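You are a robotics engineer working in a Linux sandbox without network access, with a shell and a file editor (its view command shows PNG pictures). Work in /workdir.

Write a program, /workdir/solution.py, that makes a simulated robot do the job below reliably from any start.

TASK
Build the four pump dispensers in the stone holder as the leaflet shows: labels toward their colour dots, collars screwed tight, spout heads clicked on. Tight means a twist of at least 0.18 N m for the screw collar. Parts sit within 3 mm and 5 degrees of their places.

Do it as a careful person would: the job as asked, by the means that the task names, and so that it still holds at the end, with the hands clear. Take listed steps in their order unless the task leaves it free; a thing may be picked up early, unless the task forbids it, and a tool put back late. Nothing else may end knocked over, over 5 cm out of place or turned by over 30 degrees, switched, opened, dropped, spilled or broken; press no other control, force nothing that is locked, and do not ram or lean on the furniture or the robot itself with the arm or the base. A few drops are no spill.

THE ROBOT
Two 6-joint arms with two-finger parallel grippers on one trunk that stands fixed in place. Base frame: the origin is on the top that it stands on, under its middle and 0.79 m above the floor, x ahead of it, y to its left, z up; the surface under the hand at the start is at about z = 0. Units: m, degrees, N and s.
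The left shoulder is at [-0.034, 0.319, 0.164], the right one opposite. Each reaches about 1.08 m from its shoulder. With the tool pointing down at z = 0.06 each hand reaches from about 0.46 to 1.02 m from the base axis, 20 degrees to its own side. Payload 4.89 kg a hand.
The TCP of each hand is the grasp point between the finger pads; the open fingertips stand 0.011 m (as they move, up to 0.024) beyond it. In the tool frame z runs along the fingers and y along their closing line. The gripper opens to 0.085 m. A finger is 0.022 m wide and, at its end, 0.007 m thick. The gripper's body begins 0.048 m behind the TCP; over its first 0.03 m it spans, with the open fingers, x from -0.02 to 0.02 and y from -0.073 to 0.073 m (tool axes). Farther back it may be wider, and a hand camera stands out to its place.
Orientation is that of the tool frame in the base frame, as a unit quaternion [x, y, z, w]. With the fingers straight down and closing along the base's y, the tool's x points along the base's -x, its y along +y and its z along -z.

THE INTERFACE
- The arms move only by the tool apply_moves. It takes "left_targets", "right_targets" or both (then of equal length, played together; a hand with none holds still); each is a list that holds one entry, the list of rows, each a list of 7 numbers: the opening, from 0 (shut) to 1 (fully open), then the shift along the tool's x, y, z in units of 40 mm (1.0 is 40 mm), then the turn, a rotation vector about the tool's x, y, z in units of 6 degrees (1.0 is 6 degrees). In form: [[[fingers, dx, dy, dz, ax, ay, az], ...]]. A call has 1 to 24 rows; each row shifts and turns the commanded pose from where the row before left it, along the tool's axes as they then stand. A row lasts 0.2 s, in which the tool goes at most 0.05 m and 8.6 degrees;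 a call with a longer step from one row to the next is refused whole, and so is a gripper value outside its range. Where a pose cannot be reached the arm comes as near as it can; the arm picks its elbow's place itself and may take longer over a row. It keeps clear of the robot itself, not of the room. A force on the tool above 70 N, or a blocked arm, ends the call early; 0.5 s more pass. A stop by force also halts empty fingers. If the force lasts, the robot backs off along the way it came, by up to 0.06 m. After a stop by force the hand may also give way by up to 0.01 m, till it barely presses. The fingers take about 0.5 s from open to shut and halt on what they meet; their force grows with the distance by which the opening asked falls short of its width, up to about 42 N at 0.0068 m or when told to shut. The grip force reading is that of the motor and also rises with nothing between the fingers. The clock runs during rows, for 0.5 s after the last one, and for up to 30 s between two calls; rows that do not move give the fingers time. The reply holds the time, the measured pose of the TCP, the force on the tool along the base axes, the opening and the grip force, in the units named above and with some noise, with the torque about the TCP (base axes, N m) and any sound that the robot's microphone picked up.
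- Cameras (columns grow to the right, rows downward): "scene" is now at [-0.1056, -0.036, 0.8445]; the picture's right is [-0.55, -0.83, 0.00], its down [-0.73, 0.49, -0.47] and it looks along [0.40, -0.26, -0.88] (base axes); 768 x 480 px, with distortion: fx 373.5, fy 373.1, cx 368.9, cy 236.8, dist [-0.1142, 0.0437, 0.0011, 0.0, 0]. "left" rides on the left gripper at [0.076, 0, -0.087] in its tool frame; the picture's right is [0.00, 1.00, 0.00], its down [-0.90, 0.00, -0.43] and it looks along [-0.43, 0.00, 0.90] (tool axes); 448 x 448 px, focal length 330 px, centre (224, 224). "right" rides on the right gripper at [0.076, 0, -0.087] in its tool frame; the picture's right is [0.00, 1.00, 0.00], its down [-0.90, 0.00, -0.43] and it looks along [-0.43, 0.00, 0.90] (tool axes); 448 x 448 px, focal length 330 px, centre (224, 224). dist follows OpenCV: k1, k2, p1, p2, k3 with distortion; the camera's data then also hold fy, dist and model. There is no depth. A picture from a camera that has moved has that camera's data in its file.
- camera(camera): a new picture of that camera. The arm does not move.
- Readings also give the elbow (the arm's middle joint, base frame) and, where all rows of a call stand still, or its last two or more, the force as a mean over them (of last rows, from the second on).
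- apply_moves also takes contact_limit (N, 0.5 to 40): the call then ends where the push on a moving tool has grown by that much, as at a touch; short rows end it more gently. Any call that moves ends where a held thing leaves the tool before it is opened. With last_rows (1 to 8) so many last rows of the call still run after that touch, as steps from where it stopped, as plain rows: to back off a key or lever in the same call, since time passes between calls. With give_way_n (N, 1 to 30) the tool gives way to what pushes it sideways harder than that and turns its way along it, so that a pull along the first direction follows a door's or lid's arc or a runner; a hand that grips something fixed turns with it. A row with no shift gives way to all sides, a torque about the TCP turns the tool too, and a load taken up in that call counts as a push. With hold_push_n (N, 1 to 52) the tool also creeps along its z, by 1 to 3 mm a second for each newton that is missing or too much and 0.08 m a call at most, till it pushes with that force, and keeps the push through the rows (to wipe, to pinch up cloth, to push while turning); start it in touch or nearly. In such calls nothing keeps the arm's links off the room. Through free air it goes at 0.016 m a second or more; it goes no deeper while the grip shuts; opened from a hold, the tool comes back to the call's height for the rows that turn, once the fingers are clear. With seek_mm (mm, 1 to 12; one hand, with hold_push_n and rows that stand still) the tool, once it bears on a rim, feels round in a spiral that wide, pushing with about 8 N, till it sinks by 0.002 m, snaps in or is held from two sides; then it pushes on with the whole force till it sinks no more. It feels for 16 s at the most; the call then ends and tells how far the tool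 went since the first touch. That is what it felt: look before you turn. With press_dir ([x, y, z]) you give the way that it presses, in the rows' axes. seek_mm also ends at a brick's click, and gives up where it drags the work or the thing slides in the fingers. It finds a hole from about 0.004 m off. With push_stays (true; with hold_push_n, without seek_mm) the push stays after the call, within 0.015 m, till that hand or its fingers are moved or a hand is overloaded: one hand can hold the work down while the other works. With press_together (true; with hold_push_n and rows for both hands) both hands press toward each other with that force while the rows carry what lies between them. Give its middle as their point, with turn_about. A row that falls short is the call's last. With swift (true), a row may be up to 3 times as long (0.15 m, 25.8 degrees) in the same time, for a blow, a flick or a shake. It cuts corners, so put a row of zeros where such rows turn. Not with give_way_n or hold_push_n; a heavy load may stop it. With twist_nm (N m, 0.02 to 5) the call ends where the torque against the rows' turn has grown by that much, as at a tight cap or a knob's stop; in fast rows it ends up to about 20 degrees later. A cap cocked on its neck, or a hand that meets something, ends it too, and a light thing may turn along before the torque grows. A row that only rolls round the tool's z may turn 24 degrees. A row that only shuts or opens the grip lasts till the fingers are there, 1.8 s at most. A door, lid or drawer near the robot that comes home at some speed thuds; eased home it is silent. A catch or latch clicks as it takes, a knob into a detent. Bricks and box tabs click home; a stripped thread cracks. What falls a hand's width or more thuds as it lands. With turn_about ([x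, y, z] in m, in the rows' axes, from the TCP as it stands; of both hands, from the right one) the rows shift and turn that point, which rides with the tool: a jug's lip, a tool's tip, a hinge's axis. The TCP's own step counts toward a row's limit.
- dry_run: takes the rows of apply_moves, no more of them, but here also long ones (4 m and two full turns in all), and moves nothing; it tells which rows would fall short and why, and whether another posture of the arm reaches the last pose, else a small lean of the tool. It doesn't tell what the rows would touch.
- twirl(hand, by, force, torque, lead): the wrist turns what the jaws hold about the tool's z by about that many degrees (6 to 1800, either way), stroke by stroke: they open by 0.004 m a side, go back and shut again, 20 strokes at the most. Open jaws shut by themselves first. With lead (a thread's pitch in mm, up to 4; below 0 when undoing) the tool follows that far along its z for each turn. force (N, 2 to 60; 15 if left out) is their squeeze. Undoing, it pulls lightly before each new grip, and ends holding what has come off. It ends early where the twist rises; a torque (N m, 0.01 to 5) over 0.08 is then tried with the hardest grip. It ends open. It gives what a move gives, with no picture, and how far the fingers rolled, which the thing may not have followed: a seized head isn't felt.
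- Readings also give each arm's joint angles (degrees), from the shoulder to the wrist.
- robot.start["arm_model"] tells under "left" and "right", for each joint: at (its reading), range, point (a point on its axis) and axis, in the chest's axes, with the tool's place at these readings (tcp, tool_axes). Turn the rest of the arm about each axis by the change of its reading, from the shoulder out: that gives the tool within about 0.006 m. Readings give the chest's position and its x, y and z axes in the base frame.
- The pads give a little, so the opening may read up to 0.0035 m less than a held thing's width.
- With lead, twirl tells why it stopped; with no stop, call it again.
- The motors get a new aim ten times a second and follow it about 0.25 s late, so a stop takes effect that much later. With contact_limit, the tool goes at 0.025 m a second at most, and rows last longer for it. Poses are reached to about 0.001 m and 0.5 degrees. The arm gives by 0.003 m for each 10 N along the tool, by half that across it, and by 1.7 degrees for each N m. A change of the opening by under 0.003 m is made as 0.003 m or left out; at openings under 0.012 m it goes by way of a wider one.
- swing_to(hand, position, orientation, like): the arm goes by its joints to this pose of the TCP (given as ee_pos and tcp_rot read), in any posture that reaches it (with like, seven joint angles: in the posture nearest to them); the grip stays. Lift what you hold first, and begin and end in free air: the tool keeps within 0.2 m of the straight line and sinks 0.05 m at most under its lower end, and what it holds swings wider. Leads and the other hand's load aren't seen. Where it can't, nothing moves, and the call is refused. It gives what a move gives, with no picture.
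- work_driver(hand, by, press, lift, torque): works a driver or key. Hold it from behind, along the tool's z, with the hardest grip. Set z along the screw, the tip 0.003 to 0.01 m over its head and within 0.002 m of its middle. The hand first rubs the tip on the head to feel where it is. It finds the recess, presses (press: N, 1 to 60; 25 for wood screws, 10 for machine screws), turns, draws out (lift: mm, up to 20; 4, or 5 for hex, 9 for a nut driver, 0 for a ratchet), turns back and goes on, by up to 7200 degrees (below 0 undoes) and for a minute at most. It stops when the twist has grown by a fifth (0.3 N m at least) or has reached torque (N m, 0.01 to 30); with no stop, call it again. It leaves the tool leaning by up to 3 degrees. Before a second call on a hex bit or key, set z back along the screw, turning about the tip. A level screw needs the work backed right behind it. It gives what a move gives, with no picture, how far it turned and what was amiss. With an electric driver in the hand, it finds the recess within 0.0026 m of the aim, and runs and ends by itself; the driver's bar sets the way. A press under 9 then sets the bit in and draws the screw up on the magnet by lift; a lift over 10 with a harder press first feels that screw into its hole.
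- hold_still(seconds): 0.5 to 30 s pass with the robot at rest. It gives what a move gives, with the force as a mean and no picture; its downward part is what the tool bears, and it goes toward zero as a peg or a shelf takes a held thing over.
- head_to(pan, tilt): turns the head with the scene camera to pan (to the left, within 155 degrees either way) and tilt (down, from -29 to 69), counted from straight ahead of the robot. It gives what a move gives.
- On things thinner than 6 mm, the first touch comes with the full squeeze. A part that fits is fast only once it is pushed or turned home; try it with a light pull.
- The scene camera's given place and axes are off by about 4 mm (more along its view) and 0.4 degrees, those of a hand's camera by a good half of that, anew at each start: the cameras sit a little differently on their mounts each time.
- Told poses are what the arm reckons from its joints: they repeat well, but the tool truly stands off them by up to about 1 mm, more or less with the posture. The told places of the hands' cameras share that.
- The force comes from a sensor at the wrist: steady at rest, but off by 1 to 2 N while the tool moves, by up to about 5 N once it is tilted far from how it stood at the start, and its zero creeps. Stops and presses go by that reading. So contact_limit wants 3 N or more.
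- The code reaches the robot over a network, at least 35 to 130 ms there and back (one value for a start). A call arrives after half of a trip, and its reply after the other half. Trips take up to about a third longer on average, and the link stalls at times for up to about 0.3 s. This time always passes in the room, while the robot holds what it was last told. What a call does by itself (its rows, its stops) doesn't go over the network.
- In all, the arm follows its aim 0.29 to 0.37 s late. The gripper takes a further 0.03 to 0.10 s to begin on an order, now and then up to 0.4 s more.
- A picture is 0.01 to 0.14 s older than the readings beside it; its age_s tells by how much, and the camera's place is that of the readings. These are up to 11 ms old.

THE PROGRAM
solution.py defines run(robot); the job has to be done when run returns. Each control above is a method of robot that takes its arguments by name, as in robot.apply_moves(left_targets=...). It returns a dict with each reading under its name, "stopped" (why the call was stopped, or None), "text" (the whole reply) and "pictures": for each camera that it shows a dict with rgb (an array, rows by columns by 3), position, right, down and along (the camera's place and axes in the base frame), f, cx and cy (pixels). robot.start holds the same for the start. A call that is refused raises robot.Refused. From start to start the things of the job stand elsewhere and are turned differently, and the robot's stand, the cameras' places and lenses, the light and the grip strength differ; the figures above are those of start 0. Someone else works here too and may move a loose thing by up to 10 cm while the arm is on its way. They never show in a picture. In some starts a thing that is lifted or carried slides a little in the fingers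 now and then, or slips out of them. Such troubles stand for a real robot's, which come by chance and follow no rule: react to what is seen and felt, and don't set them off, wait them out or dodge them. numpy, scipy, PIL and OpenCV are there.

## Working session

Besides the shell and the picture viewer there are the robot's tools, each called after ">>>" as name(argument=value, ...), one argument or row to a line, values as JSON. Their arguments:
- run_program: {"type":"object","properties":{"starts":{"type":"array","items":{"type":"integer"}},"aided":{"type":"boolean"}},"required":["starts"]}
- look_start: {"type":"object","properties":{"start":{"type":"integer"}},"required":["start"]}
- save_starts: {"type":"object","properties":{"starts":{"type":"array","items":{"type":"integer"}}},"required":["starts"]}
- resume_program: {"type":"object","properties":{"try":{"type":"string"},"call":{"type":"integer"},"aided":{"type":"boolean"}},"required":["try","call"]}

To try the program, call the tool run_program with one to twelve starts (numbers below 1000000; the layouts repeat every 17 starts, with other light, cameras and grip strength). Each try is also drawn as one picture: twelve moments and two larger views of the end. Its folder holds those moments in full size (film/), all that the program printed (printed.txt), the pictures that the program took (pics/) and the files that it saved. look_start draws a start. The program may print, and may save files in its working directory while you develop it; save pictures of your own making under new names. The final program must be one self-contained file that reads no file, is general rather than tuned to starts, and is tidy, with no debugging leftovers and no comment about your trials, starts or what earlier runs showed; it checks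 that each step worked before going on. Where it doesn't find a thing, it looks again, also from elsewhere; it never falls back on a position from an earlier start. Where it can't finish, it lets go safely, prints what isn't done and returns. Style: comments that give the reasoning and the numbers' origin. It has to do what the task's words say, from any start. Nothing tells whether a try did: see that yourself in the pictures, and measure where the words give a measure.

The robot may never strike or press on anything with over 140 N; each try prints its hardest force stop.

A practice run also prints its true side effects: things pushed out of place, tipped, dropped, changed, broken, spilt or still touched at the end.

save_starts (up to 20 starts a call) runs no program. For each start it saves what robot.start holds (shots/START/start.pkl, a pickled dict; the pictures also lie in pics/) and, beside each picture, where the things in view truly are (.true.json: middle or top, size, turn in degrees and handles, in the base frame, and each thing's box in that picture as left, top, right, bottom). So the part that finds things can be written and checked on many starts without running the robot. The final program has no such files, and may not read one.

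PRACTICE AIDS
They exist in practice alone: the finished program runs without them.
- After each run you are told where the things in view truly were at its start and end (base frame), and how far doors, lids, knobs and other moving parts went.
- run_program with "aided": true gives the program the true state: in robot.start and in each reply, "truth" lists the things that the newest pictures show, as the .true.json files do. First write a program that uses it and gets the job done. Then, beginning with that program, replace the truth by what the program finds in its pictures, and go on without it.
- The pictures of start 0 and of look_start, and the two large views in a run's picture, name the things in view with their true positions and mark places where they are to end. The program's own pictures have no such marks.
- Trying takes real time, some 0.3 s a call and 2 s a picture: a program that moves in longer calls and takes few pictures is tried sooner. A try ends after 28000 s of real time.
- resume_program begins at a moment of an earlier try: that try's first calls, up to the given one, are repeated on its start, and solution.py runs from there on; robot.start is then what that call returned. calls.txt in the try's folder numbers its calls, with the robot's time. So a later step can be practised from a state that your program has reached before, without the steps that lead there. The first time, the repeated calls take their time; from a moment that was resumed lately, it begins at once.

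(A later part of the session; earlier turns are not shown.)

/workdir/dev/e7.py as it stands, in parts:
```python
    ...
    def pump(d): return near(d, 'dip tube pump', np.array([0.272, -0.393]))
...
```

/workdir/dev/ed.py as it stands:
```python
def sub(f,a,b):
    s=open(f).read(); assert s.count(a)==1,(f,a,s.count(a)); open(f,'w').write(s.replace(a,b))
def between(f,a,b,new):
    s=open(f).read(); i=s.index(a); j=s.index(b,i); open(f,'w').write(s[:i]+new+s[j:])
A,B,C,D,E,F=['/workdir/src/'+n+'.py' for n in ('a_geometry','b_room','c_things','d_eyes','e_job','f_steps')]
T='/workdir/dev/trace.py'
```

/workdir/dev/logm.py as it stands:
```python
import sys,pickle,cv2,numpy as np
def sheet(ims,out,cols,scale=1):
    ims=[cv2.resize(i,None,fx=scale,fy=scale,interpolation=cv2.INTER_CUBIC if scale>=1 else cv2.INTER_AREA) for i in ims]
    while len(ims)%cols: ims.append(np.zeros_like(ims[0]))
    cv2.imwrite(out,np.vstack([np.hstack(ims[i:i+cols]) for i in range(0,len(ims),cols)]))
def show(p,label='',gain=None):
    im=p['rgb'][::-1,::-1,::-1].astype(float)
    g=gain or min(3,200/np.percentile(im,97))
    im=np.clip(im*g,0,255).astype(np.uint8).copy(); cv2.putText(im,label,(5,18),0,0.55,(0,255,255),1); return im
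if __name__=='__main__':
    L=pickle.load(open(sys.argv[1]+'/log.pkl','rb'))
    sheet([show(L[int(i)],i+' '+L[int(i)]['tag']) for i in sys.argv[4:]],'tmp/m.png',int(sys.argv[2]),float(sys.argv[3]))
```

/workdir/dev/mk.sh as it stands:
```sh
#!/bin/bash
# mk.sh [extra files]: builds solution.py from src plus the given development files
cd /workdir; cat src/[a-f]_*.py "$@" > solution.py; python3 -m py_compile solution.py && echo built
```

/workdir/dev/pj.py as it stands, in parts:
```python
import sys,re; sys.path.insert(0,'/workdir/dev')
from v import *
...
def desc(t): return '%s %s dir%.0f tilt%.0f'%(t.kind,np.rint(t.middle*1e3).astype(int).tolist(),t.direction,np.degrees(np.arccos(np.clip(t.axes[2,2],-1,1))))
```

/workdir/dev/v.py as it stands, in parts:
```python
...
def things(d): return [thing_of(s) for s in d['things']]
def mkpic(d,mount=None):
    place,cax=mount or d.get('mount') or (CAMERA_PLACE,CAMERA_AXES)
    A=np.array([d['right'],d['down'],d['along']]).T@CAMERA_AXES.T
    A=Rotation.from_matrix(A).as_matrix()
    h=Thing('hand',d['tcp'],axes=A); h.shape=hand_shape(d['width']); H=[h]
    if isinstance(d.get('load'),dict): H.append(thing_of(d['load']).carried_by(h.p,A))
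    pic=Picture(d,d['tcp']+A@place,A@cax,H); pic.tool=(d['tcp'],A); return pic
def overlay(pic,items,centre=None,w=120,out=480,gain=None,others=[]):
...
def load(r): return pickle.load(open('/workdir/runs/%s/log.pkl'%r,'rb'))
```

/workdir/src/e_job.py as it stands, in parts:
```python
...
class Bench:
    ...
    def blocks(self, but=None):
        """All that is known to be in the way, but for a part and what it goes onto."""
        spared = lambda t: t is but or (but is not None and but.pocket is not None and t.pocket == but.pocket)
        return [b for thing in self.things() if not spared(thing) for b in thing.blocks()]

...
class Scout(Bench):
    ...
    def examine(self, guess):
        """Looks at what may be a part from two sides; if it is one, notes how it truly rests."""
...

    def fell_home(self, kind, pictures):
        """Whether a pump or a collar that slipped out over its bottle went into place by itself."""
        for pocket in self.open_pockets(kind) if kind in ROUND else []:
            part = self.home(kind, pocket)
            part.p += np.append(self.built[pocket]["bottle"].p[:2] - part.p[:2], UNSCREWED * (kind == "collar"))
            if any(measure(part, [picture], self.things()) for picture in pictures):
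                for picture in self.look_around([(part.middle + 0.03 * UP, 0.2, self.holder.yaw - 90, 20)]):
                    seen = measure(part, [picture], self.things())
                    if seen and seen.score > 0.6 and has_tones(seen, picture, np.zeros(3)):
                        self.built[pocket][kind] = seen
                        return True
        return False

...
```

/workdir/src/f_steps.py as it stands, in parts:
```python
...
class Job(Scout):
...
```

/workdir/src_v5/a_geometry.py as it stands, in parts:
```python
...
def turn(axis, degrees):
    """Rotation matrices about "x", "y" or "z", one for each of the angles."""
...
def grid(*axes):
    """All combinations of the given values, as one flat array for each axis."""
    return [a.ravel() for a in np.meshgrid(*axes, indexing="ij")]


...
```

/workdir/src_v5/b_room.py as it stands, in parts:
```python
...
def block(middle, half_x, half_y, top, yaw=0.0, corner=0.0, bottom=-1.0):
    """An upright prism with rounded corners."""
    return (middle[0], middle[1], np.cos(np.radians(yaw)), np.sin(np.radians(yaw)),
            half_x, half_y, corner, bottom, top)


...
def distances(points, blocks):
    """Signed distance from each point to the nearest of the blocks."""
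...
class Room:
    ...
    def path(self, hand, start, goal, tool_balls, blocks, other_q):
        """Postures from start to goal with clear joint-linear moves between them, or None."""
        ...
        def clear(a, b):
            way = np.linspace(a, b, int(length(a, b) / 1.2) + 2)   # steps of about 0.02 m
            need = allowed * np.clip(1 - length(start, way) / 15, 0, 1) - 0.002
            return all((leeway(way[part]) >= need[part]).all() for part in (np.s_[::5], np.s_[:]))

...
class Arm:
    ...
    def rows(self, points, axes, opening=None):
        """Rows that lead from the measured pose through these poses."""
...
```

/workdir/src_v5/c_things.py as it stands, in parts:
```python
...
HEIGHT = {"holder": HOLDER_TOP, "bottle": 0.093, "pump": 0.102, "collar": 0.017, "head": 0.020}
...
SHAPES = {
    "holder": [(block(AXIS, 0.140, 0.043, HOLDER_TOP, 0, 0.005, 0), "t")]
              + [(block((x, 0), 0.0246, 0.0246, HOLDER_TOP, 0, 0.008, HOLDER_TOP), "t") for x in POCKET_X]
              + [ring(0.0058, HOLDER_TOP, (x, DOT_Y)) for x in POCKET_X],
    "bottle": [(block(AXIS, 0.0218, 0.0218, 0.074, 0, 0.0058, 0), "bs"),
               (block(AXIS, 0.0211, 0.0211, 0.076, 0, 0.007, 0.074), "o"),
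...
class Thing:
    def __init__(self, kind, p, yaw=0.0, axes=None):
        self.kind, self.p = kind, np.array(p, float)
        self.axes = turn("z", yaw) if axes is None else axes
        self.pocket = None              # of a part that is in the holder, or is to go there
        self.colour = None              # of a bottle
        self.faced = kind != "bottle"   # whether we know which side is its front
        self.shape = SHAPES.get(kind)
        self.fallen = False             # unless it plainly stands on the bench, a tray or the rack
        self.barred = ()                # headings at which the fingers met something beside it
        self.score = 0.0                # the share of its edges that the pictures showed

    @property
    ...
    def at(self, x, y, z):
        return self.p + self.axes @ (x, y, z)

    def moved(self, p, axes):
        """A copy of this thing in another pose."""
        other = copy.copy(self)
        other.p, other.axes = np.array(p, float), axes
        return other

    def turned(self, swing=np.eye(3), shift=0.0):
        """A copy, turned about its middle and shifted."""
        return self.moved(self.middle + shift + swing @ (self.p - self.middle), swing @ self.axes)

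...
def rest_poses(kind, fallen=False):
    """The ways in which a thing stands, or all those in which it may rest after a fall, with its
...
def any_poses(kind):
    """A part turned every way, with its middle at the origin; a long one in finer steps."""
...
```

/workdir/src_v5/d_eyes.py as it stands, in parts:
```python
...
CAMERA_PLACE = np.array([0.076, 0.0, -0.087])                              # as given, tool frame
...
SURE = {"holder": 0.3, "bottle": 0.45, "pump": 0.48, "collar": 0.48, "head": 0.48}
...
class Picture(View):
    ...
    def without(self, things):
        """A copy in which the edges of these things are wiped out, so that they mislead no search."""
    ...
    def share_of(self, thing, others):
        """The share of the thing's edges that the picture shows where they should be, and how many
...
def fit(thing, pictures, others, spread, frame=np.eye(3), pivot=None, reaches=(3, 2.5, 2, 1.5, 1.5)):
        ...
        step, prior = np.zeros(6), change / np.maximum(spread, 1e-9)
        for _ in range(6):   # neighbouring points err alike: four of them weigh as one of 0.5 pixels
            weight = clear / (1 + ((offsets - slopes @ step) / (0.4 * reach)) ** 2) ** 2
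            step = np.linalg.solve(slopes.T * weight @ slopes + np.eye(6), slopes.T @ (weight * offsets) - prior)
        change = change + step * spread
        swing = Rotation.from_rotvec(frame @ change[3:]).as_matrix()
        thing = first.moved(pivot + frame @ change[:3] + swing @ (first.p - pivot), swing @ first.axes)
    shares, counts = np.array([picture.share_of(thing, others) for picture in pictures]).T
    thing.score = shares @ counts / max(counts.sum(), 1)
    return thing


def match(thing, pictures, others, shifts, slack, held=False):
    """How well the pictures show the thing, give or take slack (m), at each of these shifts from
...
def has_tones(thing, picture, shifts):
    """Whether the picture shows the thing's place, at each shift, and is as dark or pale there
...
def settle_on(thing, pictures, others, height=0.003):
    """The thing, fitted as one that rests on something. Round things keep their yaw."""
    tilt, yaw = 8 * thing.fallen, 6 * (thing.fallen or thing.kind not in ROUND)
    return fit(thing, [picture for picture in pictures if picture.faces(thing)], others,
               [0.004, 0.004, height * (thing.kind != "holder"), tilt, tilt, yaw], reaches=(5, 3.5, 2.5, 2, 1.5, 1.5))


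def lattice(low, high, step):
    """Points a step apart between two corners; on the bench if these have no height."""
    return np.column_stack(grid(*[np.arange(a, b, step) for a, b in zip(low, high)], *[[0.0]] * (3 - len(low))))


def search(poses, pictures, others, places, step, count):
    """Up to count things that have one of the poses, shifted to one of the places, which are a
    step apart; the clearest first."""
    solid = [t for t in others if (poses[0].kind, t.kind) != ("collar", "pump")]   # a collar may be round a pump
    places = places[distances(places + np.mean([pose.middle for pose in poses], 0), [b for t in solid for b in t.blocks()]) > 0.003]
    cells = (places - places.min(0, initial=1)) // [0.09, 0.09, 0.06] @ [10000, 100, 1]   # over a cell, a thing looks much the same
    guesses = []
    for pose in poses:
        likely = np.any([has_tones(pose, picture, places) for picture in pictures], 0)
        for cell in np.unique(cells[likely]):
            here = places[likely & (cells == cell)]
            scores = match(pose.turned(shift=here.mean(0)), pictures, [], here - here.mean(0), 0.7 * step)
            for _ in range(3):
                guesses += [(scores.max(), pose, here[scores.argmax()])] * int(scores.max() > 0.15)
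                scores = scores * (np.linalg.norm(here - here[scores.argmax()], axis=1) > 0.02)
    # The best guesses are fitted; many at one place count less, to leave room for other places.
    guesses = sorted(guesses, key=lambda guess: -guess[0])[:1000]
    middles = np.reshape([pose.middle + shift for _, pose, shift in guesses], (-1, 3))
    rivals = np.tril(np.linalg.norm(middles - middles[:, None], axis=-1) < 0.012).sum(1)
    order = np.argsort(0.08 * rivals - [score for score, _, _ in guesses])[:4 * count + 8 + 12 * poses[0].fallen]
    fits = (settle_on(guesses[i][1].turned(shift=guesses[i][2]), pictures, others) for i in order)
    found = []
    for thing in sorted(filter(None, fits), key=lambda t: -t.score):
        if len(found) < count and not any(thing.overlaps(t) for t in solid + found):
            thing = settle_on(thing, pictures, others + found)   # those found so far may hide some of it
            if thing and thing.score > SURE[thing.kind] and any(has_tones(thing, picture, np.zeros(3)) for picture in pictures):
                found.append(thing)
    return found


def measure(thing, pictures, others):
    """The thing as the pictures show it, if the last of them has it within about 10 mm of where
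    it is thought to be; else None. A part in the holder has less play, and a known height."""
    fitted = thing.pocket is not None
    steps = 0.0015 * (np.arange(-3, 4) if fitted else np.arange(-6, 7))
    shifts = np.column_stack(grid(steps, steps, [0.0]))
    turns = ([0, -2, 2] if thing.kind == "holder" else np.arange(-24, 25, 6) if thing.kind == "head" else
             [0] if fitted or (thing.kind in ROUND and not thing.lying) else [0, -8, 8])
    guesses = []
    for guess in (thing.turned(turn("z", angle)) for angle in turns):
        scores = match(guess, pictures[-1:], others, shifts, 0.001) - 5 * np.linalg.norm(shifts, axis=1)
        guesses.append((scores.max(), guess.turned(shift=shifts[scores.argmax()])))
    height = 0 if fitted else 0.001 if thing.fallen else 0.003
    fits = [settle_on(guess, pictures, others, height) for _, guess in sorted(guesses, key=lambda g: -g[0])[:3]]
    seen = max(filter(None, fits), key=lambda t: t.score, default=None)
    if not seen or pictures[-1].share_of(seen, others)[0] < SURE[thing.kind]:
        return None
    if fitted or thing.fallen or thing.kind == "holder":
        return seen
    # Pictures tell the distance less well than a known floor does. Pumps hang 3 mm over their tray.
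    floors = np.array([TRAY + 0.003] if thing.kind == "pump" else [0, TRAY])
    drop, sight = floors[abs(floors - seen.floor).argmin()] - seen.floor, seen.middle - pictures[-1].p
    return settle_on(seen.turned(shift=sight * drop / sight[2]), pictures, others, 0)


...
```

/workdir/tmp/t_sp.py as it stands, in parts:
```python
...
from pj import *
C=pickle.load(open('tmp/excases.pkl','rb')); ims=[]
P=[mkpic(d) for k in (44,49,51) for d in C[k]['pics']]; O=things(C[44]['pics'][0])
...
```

View /workdir/tmp/m.png

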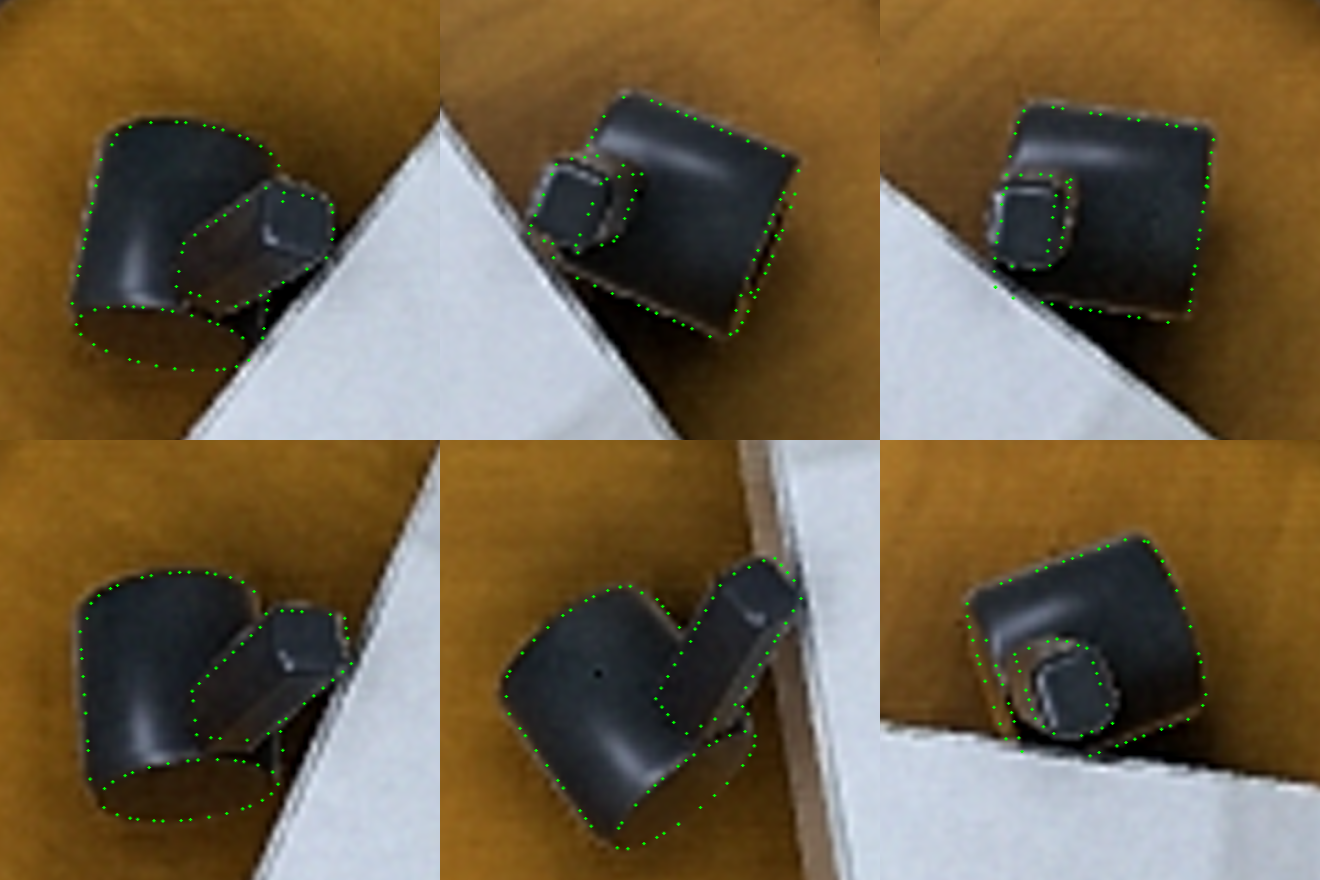

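```bash
cd /workdir; export OMP_NUM_THREADS=1 OPENBLAS_NUM_THREADS=1; cat > tmp/t_exam.py <<'EOF'
import sys; sys.path.insert(0,'/workdir/dev')
from pj import *
import v
C=pickle.load(open('tmp/excases.pkl','rb'))
for k in (49,51): C[k]['truth']=C[44]['truth']
part,parts=int(sys.argv[1]),int(sys.argv[2]); only=[int(a) for a in sys.argv[3:]]
for k,c in enumerate(C):
    if k==46 or (only and k not in only) or (only.index(k) if only else k)%parts!=part: continue
    j=Job(FakeRobot); T=things(c['pics'][0]); j.loose=T; P=[mkpic(d) for d in c['pics']]
    j.look_around=lambda views: P[:1]; j.look_again=lambda *a: P[1:]
    g=rest_poses(c['kind'],True)[0]; g=g.turned(shift=c['middle']-g.middle); t0=time.time()
    ok=j.examine(g); x=c['truth']; s='%2d %-6s true %s'%(k,c['kind'],x and x['tilt'])
    if ok:
        t=j.loose[-1]; tilt=np.degrees(np.arccos(np.clip(t.axes[2,2],-1,1)))
        e=(t.at(0,-0.01*(t.kind=='head'),HEIGHT[t.kind]/2)-x['centre'])*1e3 if x else np.full(3,99.)
        bad=not x or abs(tilt-x['tilt'])>12 or abs(e).max()>2.2
        print(s,'tilt %.0f'%tilt,'fallen' if t.fallen else '','err',e.round(1),'sc %.2f'%t.score,'%.0fs'%(time.time()-t0),'BAD'*bool(bad),flush=True)
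    else: print(s,'none','%.0fs'%(time.time()-t0),'BAD'*bool(x),flush=True)
EOF
cat > tmp/exam.sh <<'EOF'
cd /workdir; export OMP_NUM_THREADS=1 OPENBLAS_NUM_THREADS=1
python3 tmp/t_exam.py 0 2 "$@" > tmp/o0.txt 2>&1 & python3 tmp/t_exam.py 1 2 "$@" > tmp/o1.txt 2>&1; wait; sort -n tmp/o0.txt tmp/o1.txt > tmp/exam.txt
EOF
bash tmp/exam.sh; cp tmp/exam.txt tmp/exam_0.txt; cat tmp/exam.txt
```

```text
 0 head   true 180 tilt 176 fallen err [0.  0.5 0.2] sc 0.75 26s 
 1 head   true 180 tilt 176 fallen err [-0.6  1.2 -0.4] sc 0.70 19s 
 2 head   true None none 14s 
 3 head   true 0 tilt 5 fallen err [0.1 0.2 1.4] sc 0.91 21s 
 4 head   true None none 17s 
 5 head   true 0 none 19s BAD
 6 head   true None none 16s 
 7 head   true None none 17s 
 8 collar true 0 tilt 0  err [ 0.6  0.4 -0.5] sc 0.84 10s 
 9 head   true 90 tilt 90 fallen err [0.8 0.5 1.6] sc 0.74 18s 
10 head   true 180 tilt 178 fallen err [0.1 0.4 0.1] sc 0.68 16s 
11 head   true 0 none 13s BAD
12 head   true 0 tilt 0  err [0.  1.1 0. ] sc 0.90 11s 
13 bottle true 0 tilt 0  err [-0.3  0.4 -0.5] sc 0.83 28s 
14 head   true None none 1s 
15 head   true None none 5s 
16 head   true 0 tilt 4 fallen err [-0.1 -0.6  1. ] sc 0.69 13s 
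17 head   true 0 tilt 0  err [-0.1 -0.2 -0. ] sc 0.83 14s 
18 collar true 180 tilt 178 fallen err [-0.3  0.4  0.3] sc 0.93 7s 
19 collar true 0 tilt 0  err [ 0.3  0.4 -0.5] sc 0.80 7s 
20 head   true 0 tilt 0  err [-0.3 -0.4  0. ] sc 0.80 11s 
21 head   true None none 15s 
22 collar true None none 0s 
23 collar true None none 7s 
24 collar true 161 none 0s BAD
25 head   true 0 tilt 0  err [ 0.1 -0.4  0. ] sc 0.83 22s 
26 bottle true 90 tilt 90 fallen err [ 0.2 -1.1 -1. ] sc 0.72 32s 
27 bottle true 0 tilt 0  err [-0.  -0.2 -0.5] sc 0.72 28s 
28 head   true 180 tilt 176 fallen err [-0.2  0.5  0.4] sc 0.82 20s 
29 collar true 161 none 0s BAD
30 collar true 8 tilt 8 fallen err [-0.5 -0.   0.3] sc 0.87 12s 
31 head   true 0 tilt 0  err [1.1 0.6 0. ] sc 0.85 18s 
32 collar true 0 tilt 0  err [-0.2 -0.8 -0.5] sc 0.79 9s 
33 head   true 180 tilt 176 fallen err [-0.1  0.1 -2.5] sc 0.69 14s BAD
34 head   true 0 tilt 0  err [-0.  -0.6  0. ] sc 0.78 14s 
35 head   true None none 20s 
36 head   true 90 none 18s BAD
37 bottle true 76 tilt 76 fallen err [0.6 0.  0.7] sc 0.74 50s 
38 collar true 180 tilt 179 fallen err [ 0.   1.1 -0.2] sc 0.87 11s 
39 head   true 15 tilt 15 fallen err [0.4 0.5 0.7] sc 0.81 24s 
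40 head   true 32 tilt 34 fallen err [ 1.9  1.3 -1. ] sc 0.67 23s 
41 head   true 0 tilt 5 fallen err [0.  0.1 1.7] sc 0.86 17s 
42 head   true 0 tilt 0  err [ 0.1 -1.   0. ] sc 0.83 17s 
43 collar true 89 tilt 88 fallen err [ 1.  -1.1 -1.1] sc 0.66 10s 
44 head   true 88 none 25s BAD
45 head   true None none 10s 
47 head   true None none 25s 
48 head   true None none 23s 
49 head   true 88 none 20s BAD
50 head   true None none 21s 
51 head   true 88 none 16s BAD
52 head   true 180 none 20s BAD
53 bottle true 90 tilt 90 fallen err [-0.4  0.  -0.1] sc 0.77 30s 
54 collar true 0 tilt 0  err [-0.5 -0.4 -0.5] sc 0.83 11s 
55 head   true 0 tilt 0  err [-0.5  0.2  0. ] sc 0.84 22s 
```

```bash
cd /workdir; export OMP_NUM_THREADS=1 OPENBLAS_NUM_THREADS=1; cat > tmp/t_sp2.py <<'EOF'
import sys; sys.path.insert(0,'/workdir/dev')
from pj import *
import v
C=pickle.load(open('tmp/excases.pkl','rb'))
def true_pose(x):
    # upright or upside down
    t=Thing('head',(0,0,0),axes=turn('z',x['yaw'])@turn('x',x['tilt'])); t.p=np.array(x['centre'])-t.at(0,-0.010,0.010); t.fallen=True; return t
base=SHAPES['head'][:4]
variants={'now':(0.0036,0.0102,0.018,0.0135,'obs'),'a':(0.0036,0.0102,0.0183,0.0127,'obs'),'b':(0.0036,0.0102,0.0185,0.012,'obs'),'c':(0.0036,0.0102,0.018,0.0125,'obs'),'d':(0.0035,0.0101,0.0178,0.013,'obs')}
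ks=[0,1,10,28,33,52,3,12,17,20,25,31,34,41,42,55]
pics={k:([mkpic(d) for d in C[k]['pics']],things(C[k]['pics'][0])) for k in ks}
for name,(hx,hy,top,bot,e) in variants.items():
    SHAPES['head']=base+[(block((0,-0.0197),hx,hy,top,0,0.001,bot),e)]
    out=[]
    for k in ks:
        P,O=pics[k]; t0=true_pose(C[k]['truth']); t=settle_on(t0,P,O); t=settle_on(t,P,O)
        out.append((t.score,(t.at(0,-.01,.01)-t0.at(0,-.01,.01))[2]*1e3,np.degrees(np.arccos(abs(t.axes[2,2])))))
    out=np.array(out); print(name); print(out.T)
EOF
python3 tmp/t_sp2.py
```

```text
now
[[ 0.74  0.7   0.66  0.87  0.7   0.67  0.9   0.92  0.84  0.83  0.78  0.82  0.82  0.87  0.77  0.83]
 [ 0.07 -0.42 -0.02  0.41 -2.55  0.52  1.41  0.95  0.57  0.15 -0.05  0.76 -0.87  1.72  1.26  0.55]
 [ 3.75  4.25  2.32  3.26  3.36  4.15  5.02  0.64  4.58  3.2   2.91  1.89  4.01  4.61  1.6   4.01]]
a
[[ 0.74  0.68  0.69  0.85  0.69  0.68  0.85  0.88  0.85  0.83  0.76  0.81  0.82  0.8   0.77  0.84]
 [ 0.27 -0.18 -0.4   0.65 -2.74  0.36  1.07  0.85  0.43 -0.05 -0.26  0.55 -0.9   2.14  1.31  0.24]
 [ 4.2   2.29  3.45  7.51  3.61  6.06  1.16  1.81  3.47  1.62  3.24  1.09  4.2   6.42  0.37  1.24]]
b
[[ 0.76  0.73  0.69  0.84  0.67  0.68  0.81  0.81  0.79  0.72  0.72  0.73  0.76  0.79  0.77  0.75]
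 [ 0.24 -1.1  -1.01  0.2  -2.85  0.6   1.01  0.69  0.36 -0.07  0.05  0.34 -1.2   1.06  1.49  0.13]
 [ 4.36  5.74  5.    7.3   4.16  5.78  1.82  2.4   2.3   0.85  3.18  1.27  3.55  3.17  3.14  0.91]]
c
[[ 0.77  0.7   0.69  0.84  0.69  0.68  0.91  0.88  0.84  0.85  0.75  0.8   0.82  0.8   0.76  0.83]
 [ 0.21 -0.56 -0.52  0.64 -2.78  0.72  1.36  1.01  0.5   0.07 -0.1   0.68 -0.87  2.18  1.3   0.29]
 [ 3.9   3.53  3.47  7.57  3.6   5.67  4.68  1.7   3.87  2.64  2.76  1.03  4.13  6.5   1.19  2.74]]
d
[[ 0.73  0.68  0.67  0.83  0.64  0.68  0.87  0.92  0.81  0.83  0.81  0.85  0.82  0.85  0.78  0.85]
 [-0.26 -0.5   0.13  0.8  -2.71  0.46  1.61  1.21  0.88  0.42  0.22  0.99 -0.99  1.63  1.32  0.66]
 [ 3.29  3.31  1.13  6.74  2.46  4.28  4.89  1.93  5.91  4.13  2.85  2.7   3.98  3.02  0.66  3.61]]
```

```bash
cd /workdir; export OMP_NUM_THREADS=1 OPENBLAS_NUM_THREADS=1; cat > tmp/t_cand.py <<'EOF'
import sys; sys.path.insert(0,'/workdir/dev')
from pj import *
C=pickle.load(open('tmp/excases.pkl','rb'))
for k in (49,51): C[k]['truth']=C[44]['truth']
part=int(sys.argv[1]); OUT={}
ks=[k for k,c in enumerate(C) if c['kind'] in('head','collar') and k not in (46,14,22,24,29,11)]
for k in ks[part::2]:
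    c=C[k]; kind=c['kind']; O=things(c['pics'][0]); P0=[mkpic(d) for d in c['pics']]; P=[p.without(O) for p in P0]; middle=c['middle']
    poses = any_poses(kind) + [pose.turned(shift=-pose.middle) for pose in rest_poses(kind, fallen=True)]
    places = lattice(middle - [0.018, 0.018, 0.012], middle + [0.018, 0.018, 0.033], 0.003)
    places = places[distances(places, [b for t in O for b in t.blocks()]) > 0.003]
    G=[]
    for pose in poses:
        likely = np.any([has_tones(pose, p, places) for p in P], 0) & (places[:,2]+pose.floor>-0.005)
        here=places[likely]
        if len(here):
            s=match(pose.turned(shift=here.mean(0)),P,[],here-here.mean(0),0.0021); G.append((s.max(),pose.turned(shift=here[s.argmax()])))
    G.sort(key=lambda g:-g[0]); R=[]
    for s,g in G[:60]:
        t=settle_on(g,P,O); t=t and settle_on(t,P,O)
        if t: R.append((s,_s:=dict(p=t.p,axes=t.axes,floor=t.floor),[p.share_of(t,O) for p in P],[p.share_of(t,O) for p in P0],[bool(has_tones(t,p,np.zeros(3))) for p in P]))
    OUT[k]=R; print(k,len(R),flush=True)
pickle.dump(OUT,open('tmp/cand%d.pkl'%part,'wb'))
EOF
python3 tmp/t_cand.py 0 > /dev/null & python3 tmp/t_cand.py 1 | tail -1; wait
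```

```text
54 60
```

```bash
cd /workdir; export OMP_NUM_THREADS=1 OPENBLAS_NUM_THREADS=1; cat > tmp/t_cand2.py <<'EOF'
import sys; sys.path.insert(0,'/workdir/dev')
from pj import *
C=pickle.load(open('tmp/excases.pkl','rb'))
for k in (49,51): C[k]['truth']=C[44]['truth']
OUT={**pickle.load(open('tmp/cand0.pkl','rb')),**pickle.load(open('tmp/cand1.pkl','rb'))}
for k in sorted(OUT):
    c=C[k]; x=c['truth']; rows=[]
    for i,(s,st,sh,sh0,tones) in enumerate(OUT[k]):
        t=Thing(c['kind'],st['p'],axes=st['axes']); tilt=np.degrees(np.arccos(np.clip(t.axes[2,2],-1,1)))
        good=bool(x) and abs(tilt-x['tilt'])<15 and abs(t.at(0,-0.01*(t.kind=='head'),HEIGHT[t.kind]/2)-x['centre']).max()<0.0035
        sh=np.array(sh); n=sh[:,1].sum(); sc=sh[:,0]@sh[:,1]/max(n,1)
        if st['floor']>-0.005 and any(tones): rows.append((good,i,sc,n,tilt,min(a for a,b in sh0)))
    ev=lambda r:(r[2]-0.3)*np.sqrt(r[3])
    f=lambda r: 'i%2d sc %.2f n %3d tilt %3.0f min %.2f ev %.1f'%(*r[1:],ev(r)) if r else '-'.ljust(42)
    g=max([r for r in rows if r[0]],key=ev,default=None); b=max([r for r in rows if not r[0]],key=ev,default=None)
    print('%2d %-6s %4s good %s first %2s| bad %s'%(k,c['kind'],x and x['tilt'],f(g),min([r[1] for r in rows if r[0]],default='-'),f(b)))
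EOF
python3 tmp/t_cand2.py
```

```text
 0 head    180 good i19 sc 0.76 n 202 tilt 176 min 0.71 ev 6.5 first  0| bad i 6 sc 0.72 n 163 tilt   4 min 0.65 ev 5.3
 1 head    180 good i 0 sc 0.74 n 197 tilt 174 min 0.72 ev 6.2 first  0| bad i34 sc 0.66 n 172 tilt  24 min 0.57 ev 4.7
 2 head   None good -                                          first  -| bad i 0 sc 0.41 n 209 tilt  30 min 0.08 ev 1.6
 3 head      0 good i 2 sc 0.91 n 150 tilt   5 min 0.85 ev 7.5 first  0| bad i57 sc 0.56 n 199 tilt 175 min 0.50 ev 3.6
 4 head   None good -                                          first  -| bad i 9 sc 0.23 n 148 tilt 101 min 0.08 ev -0.8
 5 head      0 good -                                          first  -| bad i 1 sc 0.36 n 175 tilt  31 min 0.44 ev 0.8
 6 head   None good -                                          first  -| bad i24 sc 0.44 n 124 tilt  89 min 0.22 ev 1.6
 7 head   None good -                                          first  -| bad i28 sc 0.44 n 181 tilt  74 min 0.35 ev 1.9
 8 collar    0 good i15 sc 0.84 n 293 tilt   1 min 0.82 ev 9.2 first  1| bad i41 sc 0.55 n 282 tilt  42 min 0.36 ev 4.3
 9 head     90 good i 3 sc 0.76 n 221 tilt  90 min 0.75 ev 6.9 first  0| bad i57 sc 0.64 n 182 tilt  92 min 0.59 ev 4.5
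10 head    180 good i19 sc 0.71 n 208 tilt 177 min 0.70 ev 5.9 first  0| bad i14 sc 0.62 n 175 tilt  24 min 0.60 ev 4.2
12 head      0 good i 3 sc 0.92 n 161 tilt   1 min 0.91 ev 7.8 first  0| bad i18 sc 0.66 n 158 tilt  23 min 0.61 ev 4.6
15 head   None good -                                          first  -| bad i 0 sc 0.14 n 157 tilt  85 min 0.07 ev -2.0
16 head      0 good i 0 sc 0.69 n 155 tilt   4 min 0.78 ev 4.8 first  0| bad i47 sc 0.50 n 163 tilt  27 min 0.40 ev 2.5
17 head      0 good i 2 sc 0.85 n 169 tilt   4 min 0.81 ev 7.2 first  0| bad i38 sc 0.56 n 172 tilt  31 min 0.54 ev 3.4
18 collar  180 good i 5 sc 0.94 n 287 tilt 178 min 0.92 ev 10.9 first  0| bad i 6 sc 0.80 n 250 tilt 164 min 0.67 ev 7.9
19 collar    0 good i 9 sc 0.83 n 279 tilt   1 min 0.82 ev 8.9 first  5| bad i21 sc 0.50 n 262 tilt  41 min 0.26 ev 3.2
20 head      0 good i13 sc 0.84 n 167 tilt   3 min 0.82 ev 7.0 first  0| bad i17 sc 0.52 n 197 tilt  65 min 0.46 ev 3.1
21 head   None good -                                          first  -| bad i11 sc 0.34 n 154 tilt  97 min 0.13 ev 0.4
23 collar None good -                                          first  -| bad i 8 sc 0.30 n 229 tilt  87 min 0.25 ev 0.0
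25 head      0 good i 4 sc 0.80 n 165 tilt   3 min 0.79 ev 6.5 first  0| bad i36 sc 0.49 n 222 tilt 175 min 0.41 ev 2.8
28 head    180 good i 3 sc 0.82 n 207 tilt 176 min 0.83 ev 7.5 first  3| bad i 0 sc 0.64 n 155 tilt  27 min 0.65 ev 4.3
30 collar    8 good i10 sc 0.88 n 276 tilt   8 min 0.84 ev 9.6 first  2| bad i 9 sc 0.59 n 307 tilt 169 min 0.56 ev 5.2
31 head      0 good i 0 sc 0.83 n 172 tilt   2 min 0.77 ev 6.9 first  0| bad i13 sc 0.49 n 225 tilt 164 min 0.42 ev 2.9
32 collar    0 good i 2 sc 0.76 n 287 tilt   4 min 0.69 ev 7.8 first  2| bad i20 sc 0.59 n 276 tilt  18 min 0.39 ev 4.8
33 head    180 good i11 sc 0.72 n 202 tilt 176 min 0.71 ev 6.0 first  1| bad i 4 sc 0.61 n 169 tilt   7 min 0.55 ev 4.0
34 head      0 good i 0 sc 0.82 n 158 tilt   4 min 0.81 ev 6.5 first  0| bad i20 sc 0.59 n 201 tilt 175 min 0.54 ev 4.1
35 head   None good -                                          first  -| bad i15 sc 0.31 n 204 tilt  83 min 0.29 ev 0.2
36 head     90 good i 0 sc 0.70 n 182 tilt  90 min 0.64 ev 5.4 first  0| bad i 7 sc 0.69 n 185 tilt  90 min 0.65 ev 5.3
38 collar  180 good i 5 sc 0.87 n 296 tilt 178 min 0.85 ev 9.8 first  0| bad i21 sc 0.62 n 262 tilt  11 min 0.61 ev 5.2
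39 head     15 good i33 sc 0.81 n 173 tilt  14 min 0.80 ev 6.7 first  0| bad i48 sc 0.57 n 211 tilt 166 min 0.51 ev 3.9
40 head     32 good i 0 sc 0.73 n 172 tilt  31 min 0.72 ev 5.6 first  0| bad i 1 sc 0.68 n 174 tilt  32 min 0.59 ev 5.1
41 head      0 good i 0 sc 0.89 n 171 tilt   4 min 0.88 ev 7.7 first  0| bad i33 sc 0.59 n 215 tilt 170 min 0.54 ev 4.2
42 head      0 good i51 sc 0.80 n 168 tilt   3 min 0.76 ev 6.4 first  0| bad i23 sc 0.63 n 161 tilt  23 min 0.54 ev 4.2
43 collar   89 good i 7 sc 0.76 n 229 tilt  88 min 0.76 ev 7.0 first  4| bad i30 sc 0.43 n 297 tilt 123 min 0.41 ev 2.3
44 head     88 good i50 sc 0.50 n 194 tilt  92 min 0.53 ev 2.8 first 10| bad i18 sc 0.53 n 183 tilt 105 min 0.49 ev 3.1
45 head   None good -                                          first  -| bad i 5 sc 0.20 n 207 tilt 105 min 0.19 ev -1.4
47 head   None good -                                          first  -| bad i 8 sc 0.41 n 143 tilt  44 min 0.41 ev 1.4
48 head   None good -                                          first  -| bad i27 sc 0.39 n 180 tilt  95 min 0.32 ev 1.2
49 head     88 good i19 sc 0.75 n 153 tilt  89 min 0.72 ev 5.6 first  2| bad i33 sc 0.62 n 160 tilt  91 min 0.56 ev 4.0
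50 head   None good -                                          first  -| bad i 8 sc 0.39 n 176 tilt  73 min 0.29 ev 1.1
51 head     88 good i 3 sc 0.71 n 170 tilt  86 min 0.71 ev 5.3 first  0| bad i27 sc 0.61 n 132 tilt  79 min 0.61 ev 3.5
52 head    180 good i 6 sc 0.65 n 204 tilt 172 min 0.63 ev 5.0 first  1| bad i 9 sc 0.61 n 162 tilt  10 min 0.53 ev 3.9
54 collar    0 good i16 sc 0.84 n 258 tilt   1 min 0.81 ev 8.6 first  0| bad i55 sc 0.51 n 236 tilt  24 min 0.48 ev 3.3
55 head      0 good i22 sc 0.86 n 179 tilt   4 min 0.85 ev 7.5 first  0| bad i49 sc 0.57 n 208 tilt 176 min 0.48 ev 3.9
```

```bash
cd /workdir; cat > tmp/e3.py <<'EOF'
import sys; sys.path.insert(0,'/workdir/dev')
from ed import *
sub(C,'''        self.score = 0.0                # the share of its edges that the pictures showed
''','''        self.score, self.count = 0.0, 0   # the share of its edge points that the pictures showed, of so many
''')
sub(D,'''    thing.score = shares @ counts / max(counts.sum(), 1)
''','''    thing.score, thing.count = shares @ counts / max(counts.sum(), 1), counts.sum()
''')
between(D,'def search(poses, pictures, others, places, step, count):','def measure(thing, pictures, others):','''def solid_to(kind, others):
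    """Those of the others that such a part can't be in: a collar may be round a pump."""
    return [t for t in others if (kind, t.kind) != ("collar", "pump")]


def guess_among(poses, pictures, others, places, step):
    """Things that the pictures roughly show: each has one of the poses, shifted to one of the
    places, which are a step apart. The likeliest come first."""
    blocks = [b for t in solid_to(poses[0].kind, others) for b in t.blocks()]
    places = places[distances(places + np.mean([pose.middle for pose in poses], 0), blocks) > 0.003]
    cells = (places - places.min(0, initial=1)) // [0.09, 0.09, 0.06] @ [10000, 100, 1]   # over a cell, a thing looks much the same
    guesses = []
    for pose in poses:
        likely = np.any([has_tones(pose, picture, places) for picture in pictures], 0) & (places[:, 2] + pose.floor > -0.005)
        for cell in np.unique(cells[likely]):
            here = places[likely & (cells == cell)]
            scores = match(pose.turned(shift=here.mean(0)), pictures, [], here - here.mean(0), 0.7 * step)
            for _ in range(3):
                if scores.max() > 0.15:
                    guesses.append(pose.turned(shift=here[scores.argmax()]))
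                    guesses[-1].score = scores.max()
                scores = scores * (np.linalg.norm(here - here[scores.argmax()], axis=1) > 0.02)
    return sorted(guesses, key=lambda guess: -guess.score)


def is_shown(thing, pictures):
    """Whether a fitted thing has both its edges and its tones in the pictures."""
    return thing.score > SURE[thing.kind] and any(has_tones(thing, picture, np.zeros(3)) for picture in pictures)


def search(poses, pictures, others, places, step, count):
    """Up to count such things, each fitted to the pictures; the clearest first."""
    # Many guesses at one place count less, to leave room for other places.
    guesses = guess_among(poses, pictures, others, places, step)[:1000]
    middles = np.reshape([guess.middle for guess in guesses], (-1, 3))
    rivals = np.tril(np.linalg.norm(middles - middles[:, None], axis=-1) < 0.012).sum(1)
    order = np.argsort(0.08 * rivals - [guess.score for guess in guesses])[:4 * count + 8 + 12 * poses[0].fallen]
    found = []
    for thing in sorted(filter(None, (settle_on(guesses[i], pictures, others) for i in order)), key=lambda t: -t.score):
        if len(found) < count and not any(map(thing.overlaps, solid_to(thing.kind, others + found))):
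            thing = settle_on(thing, pictures, others + found)   # those found so far may hide some of it
            if thing and is_shown(thing, pictures):
                found.append(thing)
    return found


def identify(guess, pictures, others):
    """The part that close pictures show near a guess, turned any way; or None. It looks much the
    same from its other end or spun about its axis, so the best fit has to beat those poses too.
    Best is the one that accounts for most edges beyond the third or so that chance gives."""
    poses = any_poses(guess.kind) + rest_poses(guess.kind, fallen=True) + [guess]
    places, fits = lattice(guess.middle - [0.018, 0.018, 0.012], guess.middle + [0.018, 0.018, 0.033], 0.003), []
    for count in (16, 8):
        guesses = guess_among([pose.turned(shift=-pose.middle) for pose in poses], pictures, others, places, 0.003)
        fits += [t for t in (settle_on(g, pictures, others) for g in guesses[:count])
                 if t and t.floor > -0.005 and not any(map(t.overlaps, solid_to(t.kind, others)))]
        if not fits:
            return None
        best = max(fits, key=lambda t: (t.score - 0.3) * np.sqrt(t.count))
        flips, spins = grid([0, 180], range(0, 360 if guess.kind == "head" else 1, 10))
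        poses = [best.turned(best.axes @ swing @ best.axes.T) for swing in turn("z", spins) @ turn("x", flips)]
        places = lattice(best.middle - 0.006, best.middle + 0.007, 0.002)
    return best if is_shown(best, pictures) else None


''')
between(E,'''        poses = any_poses(kind) + [pose.turned''','''    def fell_home(''','''        part = identify(guess, [picture.without(others) for picture in pictures], others)
        if not part or min(picture.share_of(part, others)[0] or 1 for picture in pictures) < SURE[kind]:
            return False
        standing = part.upright and measure(rest_poses(kind)[0].moved(part.p, turn("z", part.yaw)), pictures, others)
        self.loose.append(standing if standing and standing.score > part.score - 0.12 else part)
        return True

''')
EOF
python3 tmp/e3.py; dev/mk.sh dev/trace.py; bash tmp/exam.sh; cp tmp/exam.txt tmp/exam_1.txt; cat tmp/exam.txt
```

```text
built
 0 head   true 180 tilt 176 fallen err [0.  0.5 0.2] sc 0.75 14s 
 1 head   true 180 tilt 173 fallen err [-0.4  1.3 -0.5] sc 0.73 13s 
 2 head   true None none 8s 
 3 head   true 0 tilt 0  err [-0.   0.4  0. ] sc 0.81 15s 
 4 head   true None none 6s 
 5 head   true 0 none 12s BAD
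 6 head   true None none 11s 
 7 head   true None none 10s 
 8 collar true 0 tilt 0  err [ 0.6  0.4 -0.5] sc 0.84 6s 
 9 head   true 90 tilt 90 fallen err [0.8 0.5 1.7] sc 0.74 14s 
10 head   true 180 tilt 177 fallen err [ 0.4  0.3 -0.4] sc 0.73 9s 
11 head   true 0 none 7s BAD
12 head   true 0 tilt 0  err [0.  1.1 0. ] sc 0.91 10s 
13 bottle true 0 tilt 0  err [-0.3  0.4 -0.5] sc 0.83 30s 
14 head   true None none 1s 
15 head   true None none 5s 
16 head   true 0 tilt 3 fallen err [-0.1 -0.5  0.8] sc 0.70 14s 
17 head   true 0 tilt 0  err [-0.1 -0.2 -0. ] sc 0.83 10s 
18 collar true 180 tilt 179 fallen err [-0.2  0.4  0.3] sc 0.93 5s 
19 collar true 0 tilt 0  err [ 0.2  0.4 -0.5] sc 0.77 9s 
20 head   true 0 tilt 0  err [-0.3 -0.4  0. ] sc 0.80 10s 
21 head   true None none 14s 
22 collar true None none 0s 
23 collar true None none 6s 
24 collar true 161 none 0s BAD
25 head   true 0 tilt 0  err [ 0.1 -0.4  0. ] sc 0.83 17s 
26 bottle true 90 tilt 91 fallen err [ 3.3 15.6 -0.1] sc 0.72 20s BAD
27 bottle true 0 tilt 0  err [-0.  -0.2 -0.5] sc 0.72 23s 
28 head   true 180 tilt 177 fallen err [-0.1  0.5  0.4] sc 0.86 18s 
29 collar true 161 none 0s BAD
30 collar true 8 tilt 8 fallen err [-0.5 -0.   0.3] sc 0.90 10s 
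31 head   true 0 tilt 0  err [1.1 0.6 0. ] sc 0.85 14s 
32 collar true 0 tilt 0  err [-0.3 -0.8 -0.5] sc 0.79 9s 
33 head   true 180 tilt 177 fallen err [-0.2  0.1 -2.7] sc 0.70 10s BAD
34 head   true 0 tilt 0  err [-0.1 -0.6 -0. ] sc 0.77 13s 
35 head   true None none 16s 
36 head   true 90 tilt 89 fallen err [ 0.5 -0.2 -3.6] sc 0.70 10s BAD
37 bottle true 76 tilt 76 fallen err [ 0.6 -0.   0.7] sc 0.74 27s 
38 collar true 180 tilt 179 fallen err [ 0.1  1.1 -0.2] sc 0.88 5s 
39 head   true 15 tilt 15 fallen err [0.4 0.5 0.7] sc 0.81 15s 
40 head   true 32 tilt 31 fallen err [ 0.  -0.2  0.8] sc 0.73 16s 
41 head   true 0 tilt 5 fallen err [ 0.1 -0.   1.7] sc 0.87 13s 
42 head   true 0 tilt 0  err [ 0.1 -1.   0. ] sc 0.83 11s 
43 collar true 89 tilt 88 fallen err [ 0.  -0.8 -1. ] sc 0.75 9s 
44 head   true 88 tilt 88 fallen err [-0.2  0.2 -0.4] sc 0.76 14s 
45 head   true None none 7s 
47 head   true None none 17s 
48 head   true None none 11s 
49 head   true 88 none 12s BAD
50 head   true None none 14s 
51 head   true 88 tilt 96 fallen err [-1.5  1.1 -0.1] sc 0.65 14s 
52 head   true 180 tilt 174 fallen err [-1.   0.9 -0.9] sc 0.61 17s 
53 bottle true 90 tilt 90 fallen err [-0.4  0.  -0.1] sc 0.77 17s 
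54 collar true 0 tilt 0  err [-0.5 -0.4 -0.5] sc 0.85 9s 
55 head   true 0 tilt 0  err [-0.5  0.2  0. ] sc 0.84 13s 
```

```bash
cd /workdir; export OMP_NUM_THREADS=1 OPENBLAS_NUM_THREADS=1; cat > tmp/t_ex3.py <<'EOF'
import sys; sys.path.insert(0,'/workdir/dev')
from pj import *
import v
C=pickle.load(open('tmp/excases.pkl','rb')); ims=[]
fits=[]; so=v.settle_on
def spy(t,P,O,height=0.003):
    r=so(t,P,O,height); fits.append((t,r)); return r
v.settle_on=spy
for k in map(int,sys.argv[1:]):
    c=C[k]; O=things(c['pics'][0]); P=[mkpic(d) for d in c['pics']]; g=rest_poses(c['kind'],True)[0]; g=g.turned(shift=c['middle']-g.middle); fits.clear()
    r=identify(g,[p.without(O) for p in P],O); print(k,r and desc(r),'baseline',np.linalg.norm(P[0].p-P[1].p).round(3),[d['hand'] for d in c['pics']],[d['mount'][0]-CAMERA_PLACE for d in c['pics']][0]*1e3)
    F=sorted([(i,a,b) for i,(a,b) in enumerate(fits) if b],key=lambda x:-(x[2].score-.3)*np.sqrt(x[2].count))
    for i,a,b in F[:4]: print('    ',i,desc(a),'%.2f'%a.score,'->',desc(b),-b.axes[:,1],'%.2f n%d floor %.1f'%(b.score,b.count,b.floor*1e3),[round(float(p.share_of(b,O)[0]),2) for p in P],[bool(has_tones(b,p,np.zeros(3))) for p in P])
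    for p in P: ims.append(overlay(p,[(r or F[0][2],(0,255,0))],c['middle'],200 if c['kind']=='bottle' else 110,330,others=O))
sheet(ims,'tmp/m.png',4)
EOF
python3 tmp/t_ex3.py 5 26 49 36
```

```text
5 None baseline 0.115 ['left', 'left'] [-2.11  1.07  3.47]
     1 head [263, 213, 24] dir100 tilt33 0.58 -> head [263, 212, 23] dir108 tilt33 [ 0.35  0.83 -0.43] 0.39 n177 floor 9.2 [0.47, 0.5] [True, True]
     14 head [263, 213, 24] dir23 tilt96 0.54 -> head [264, 212, 22] dir23 tilt96 [-0.3   0.45 -0.84] 0.31 n145 floor -5.7 [0.46, 0.32] [True, True]
     9 head [263, 210, 24] dir150 tilt90 0.55 -> head [263, 210, 24] dir148 tilt96 [ 0.53  0.83 -0.16] 0.31 n215 floor 12.8 [0.4, 0.33] [True, True]
     16 head [272, 206, 37] dir159 tilt87 0.56 -> head [272, 206, 38] dir160 tilt86 [ 0.31  0.88 -0.35] 0.30 n227 floor 24.6 [0.51, 0.2] [True, False]
26 bottle [416, -100, 22] dir258 tilt91 baseline 0.12 ['left', 'left'] [ 0.6   1.11 -1.8 ]
     1 bottle [415, -100, 22] dir260 tilt90 0.75 -> bottle [416, -100, 22] dir258 tilt91 [-0.02 -0.01 -1.  ] 0.72 n399 floor -0.5 [0.73, 0.71] [True, True]
     6 bottle [418, -100, 19] dir250 tilt90 0.65 -> bottle [416, -100, 22] dir258 tilt91 [-0.02 -0.01 -1.  ] 0.72 n397 floor -0.6 [0.74, 0.7] [True, True]
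     3 bottle [415, -100, 19] dir257 tilt94 0.72 -> bottle [416, -100, 22] dir258 tilt91 [-0.02 -0.01 -1.  ] 0.71 n400 floor -0.6 [0.72, 0.7] [True, True]
     16 bottle [414, -98, 22] dir258 tilt91 0.75 -> bottle [416, -100, 22] dir258 tilt91 [-0.02 -0.01 -1.  ] 0.71 n401 floor -0.6 [0.73, 0.69] [True, True]
49 head [309, -104, 14] dir126 tilt65 baseline 0.118 ['right', 'right'] [-0.19 -2.16  1.94]
     3 head [309, -106, 23] dir120 tilt59 0.62 -> head [309, -104, 17] dir126 tilt65 [-0.2   0.37 -0.91] 0.58 n132 floor -8.9 [0.74, 0.48] [True, True]
     4 head [306, -103, 14] dir120 tilt59 0.62 -> head [309, -104, 14] dir126 tilt65 [ 0.12 -0.43  0.89] 0.55 n156 floor 1.5 [0.69, 0.42] [True, True]
     20 head [309, -106, 20] dir126 tilt65 0.63 -> head [309, -104, 17] dir127 tilt65 [-0.54  0.08 -0.84] 0.55 n149 floor -8.0 [0.72, 0.46] [True, True]
     21 head [309, -104, 12] dir-54 tilt115 0.63 -> head [309, -104, 15] dir-54 tilt114 [-0.84 -0.4  -0.37] 0.52 n169 floor -1.5 [0.7, 0.43] [False, True]
36 head [281, -90, 6] dir-92 tilt89 baseline 0.114 ['right', 'right'] [-3.29 -1.39  5.84]
     16 head [283, -90, 9] dir-92 tilt90 0.79 -> head [281, -90, 6] dir-92 tilt89 [-0.98  0.04 -0.18] 0.70 n185 floor -3.8 [0.65, 0.74] [True, True]
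     0 head [282, -91, 12] dir-90 tilt90 0.78 -> head [281, -90, 7] dir-92 tilt90 [-0.98  0.03 -0.17] 0.70 n182 floor -2.8 [0.64, 0.75] [True, True]
     8 head [282, -88, 6] dir-82 tilt82 0.70 -> head [281, -89, 6] dir-91 tilt90 [-1.    0.02 -0.07] 0.70 n182 floor -4.2 [0.64, 0.75] [True, True]
     17 head [283, -90, 11] dir-92 tilt90 0.78 -> head [281, -89, 6] dir-94 tilt93 [-1.    0.08 -0.06] 0.69 n179 floor -4.3 [0.68, 0.69] [True, True]
```

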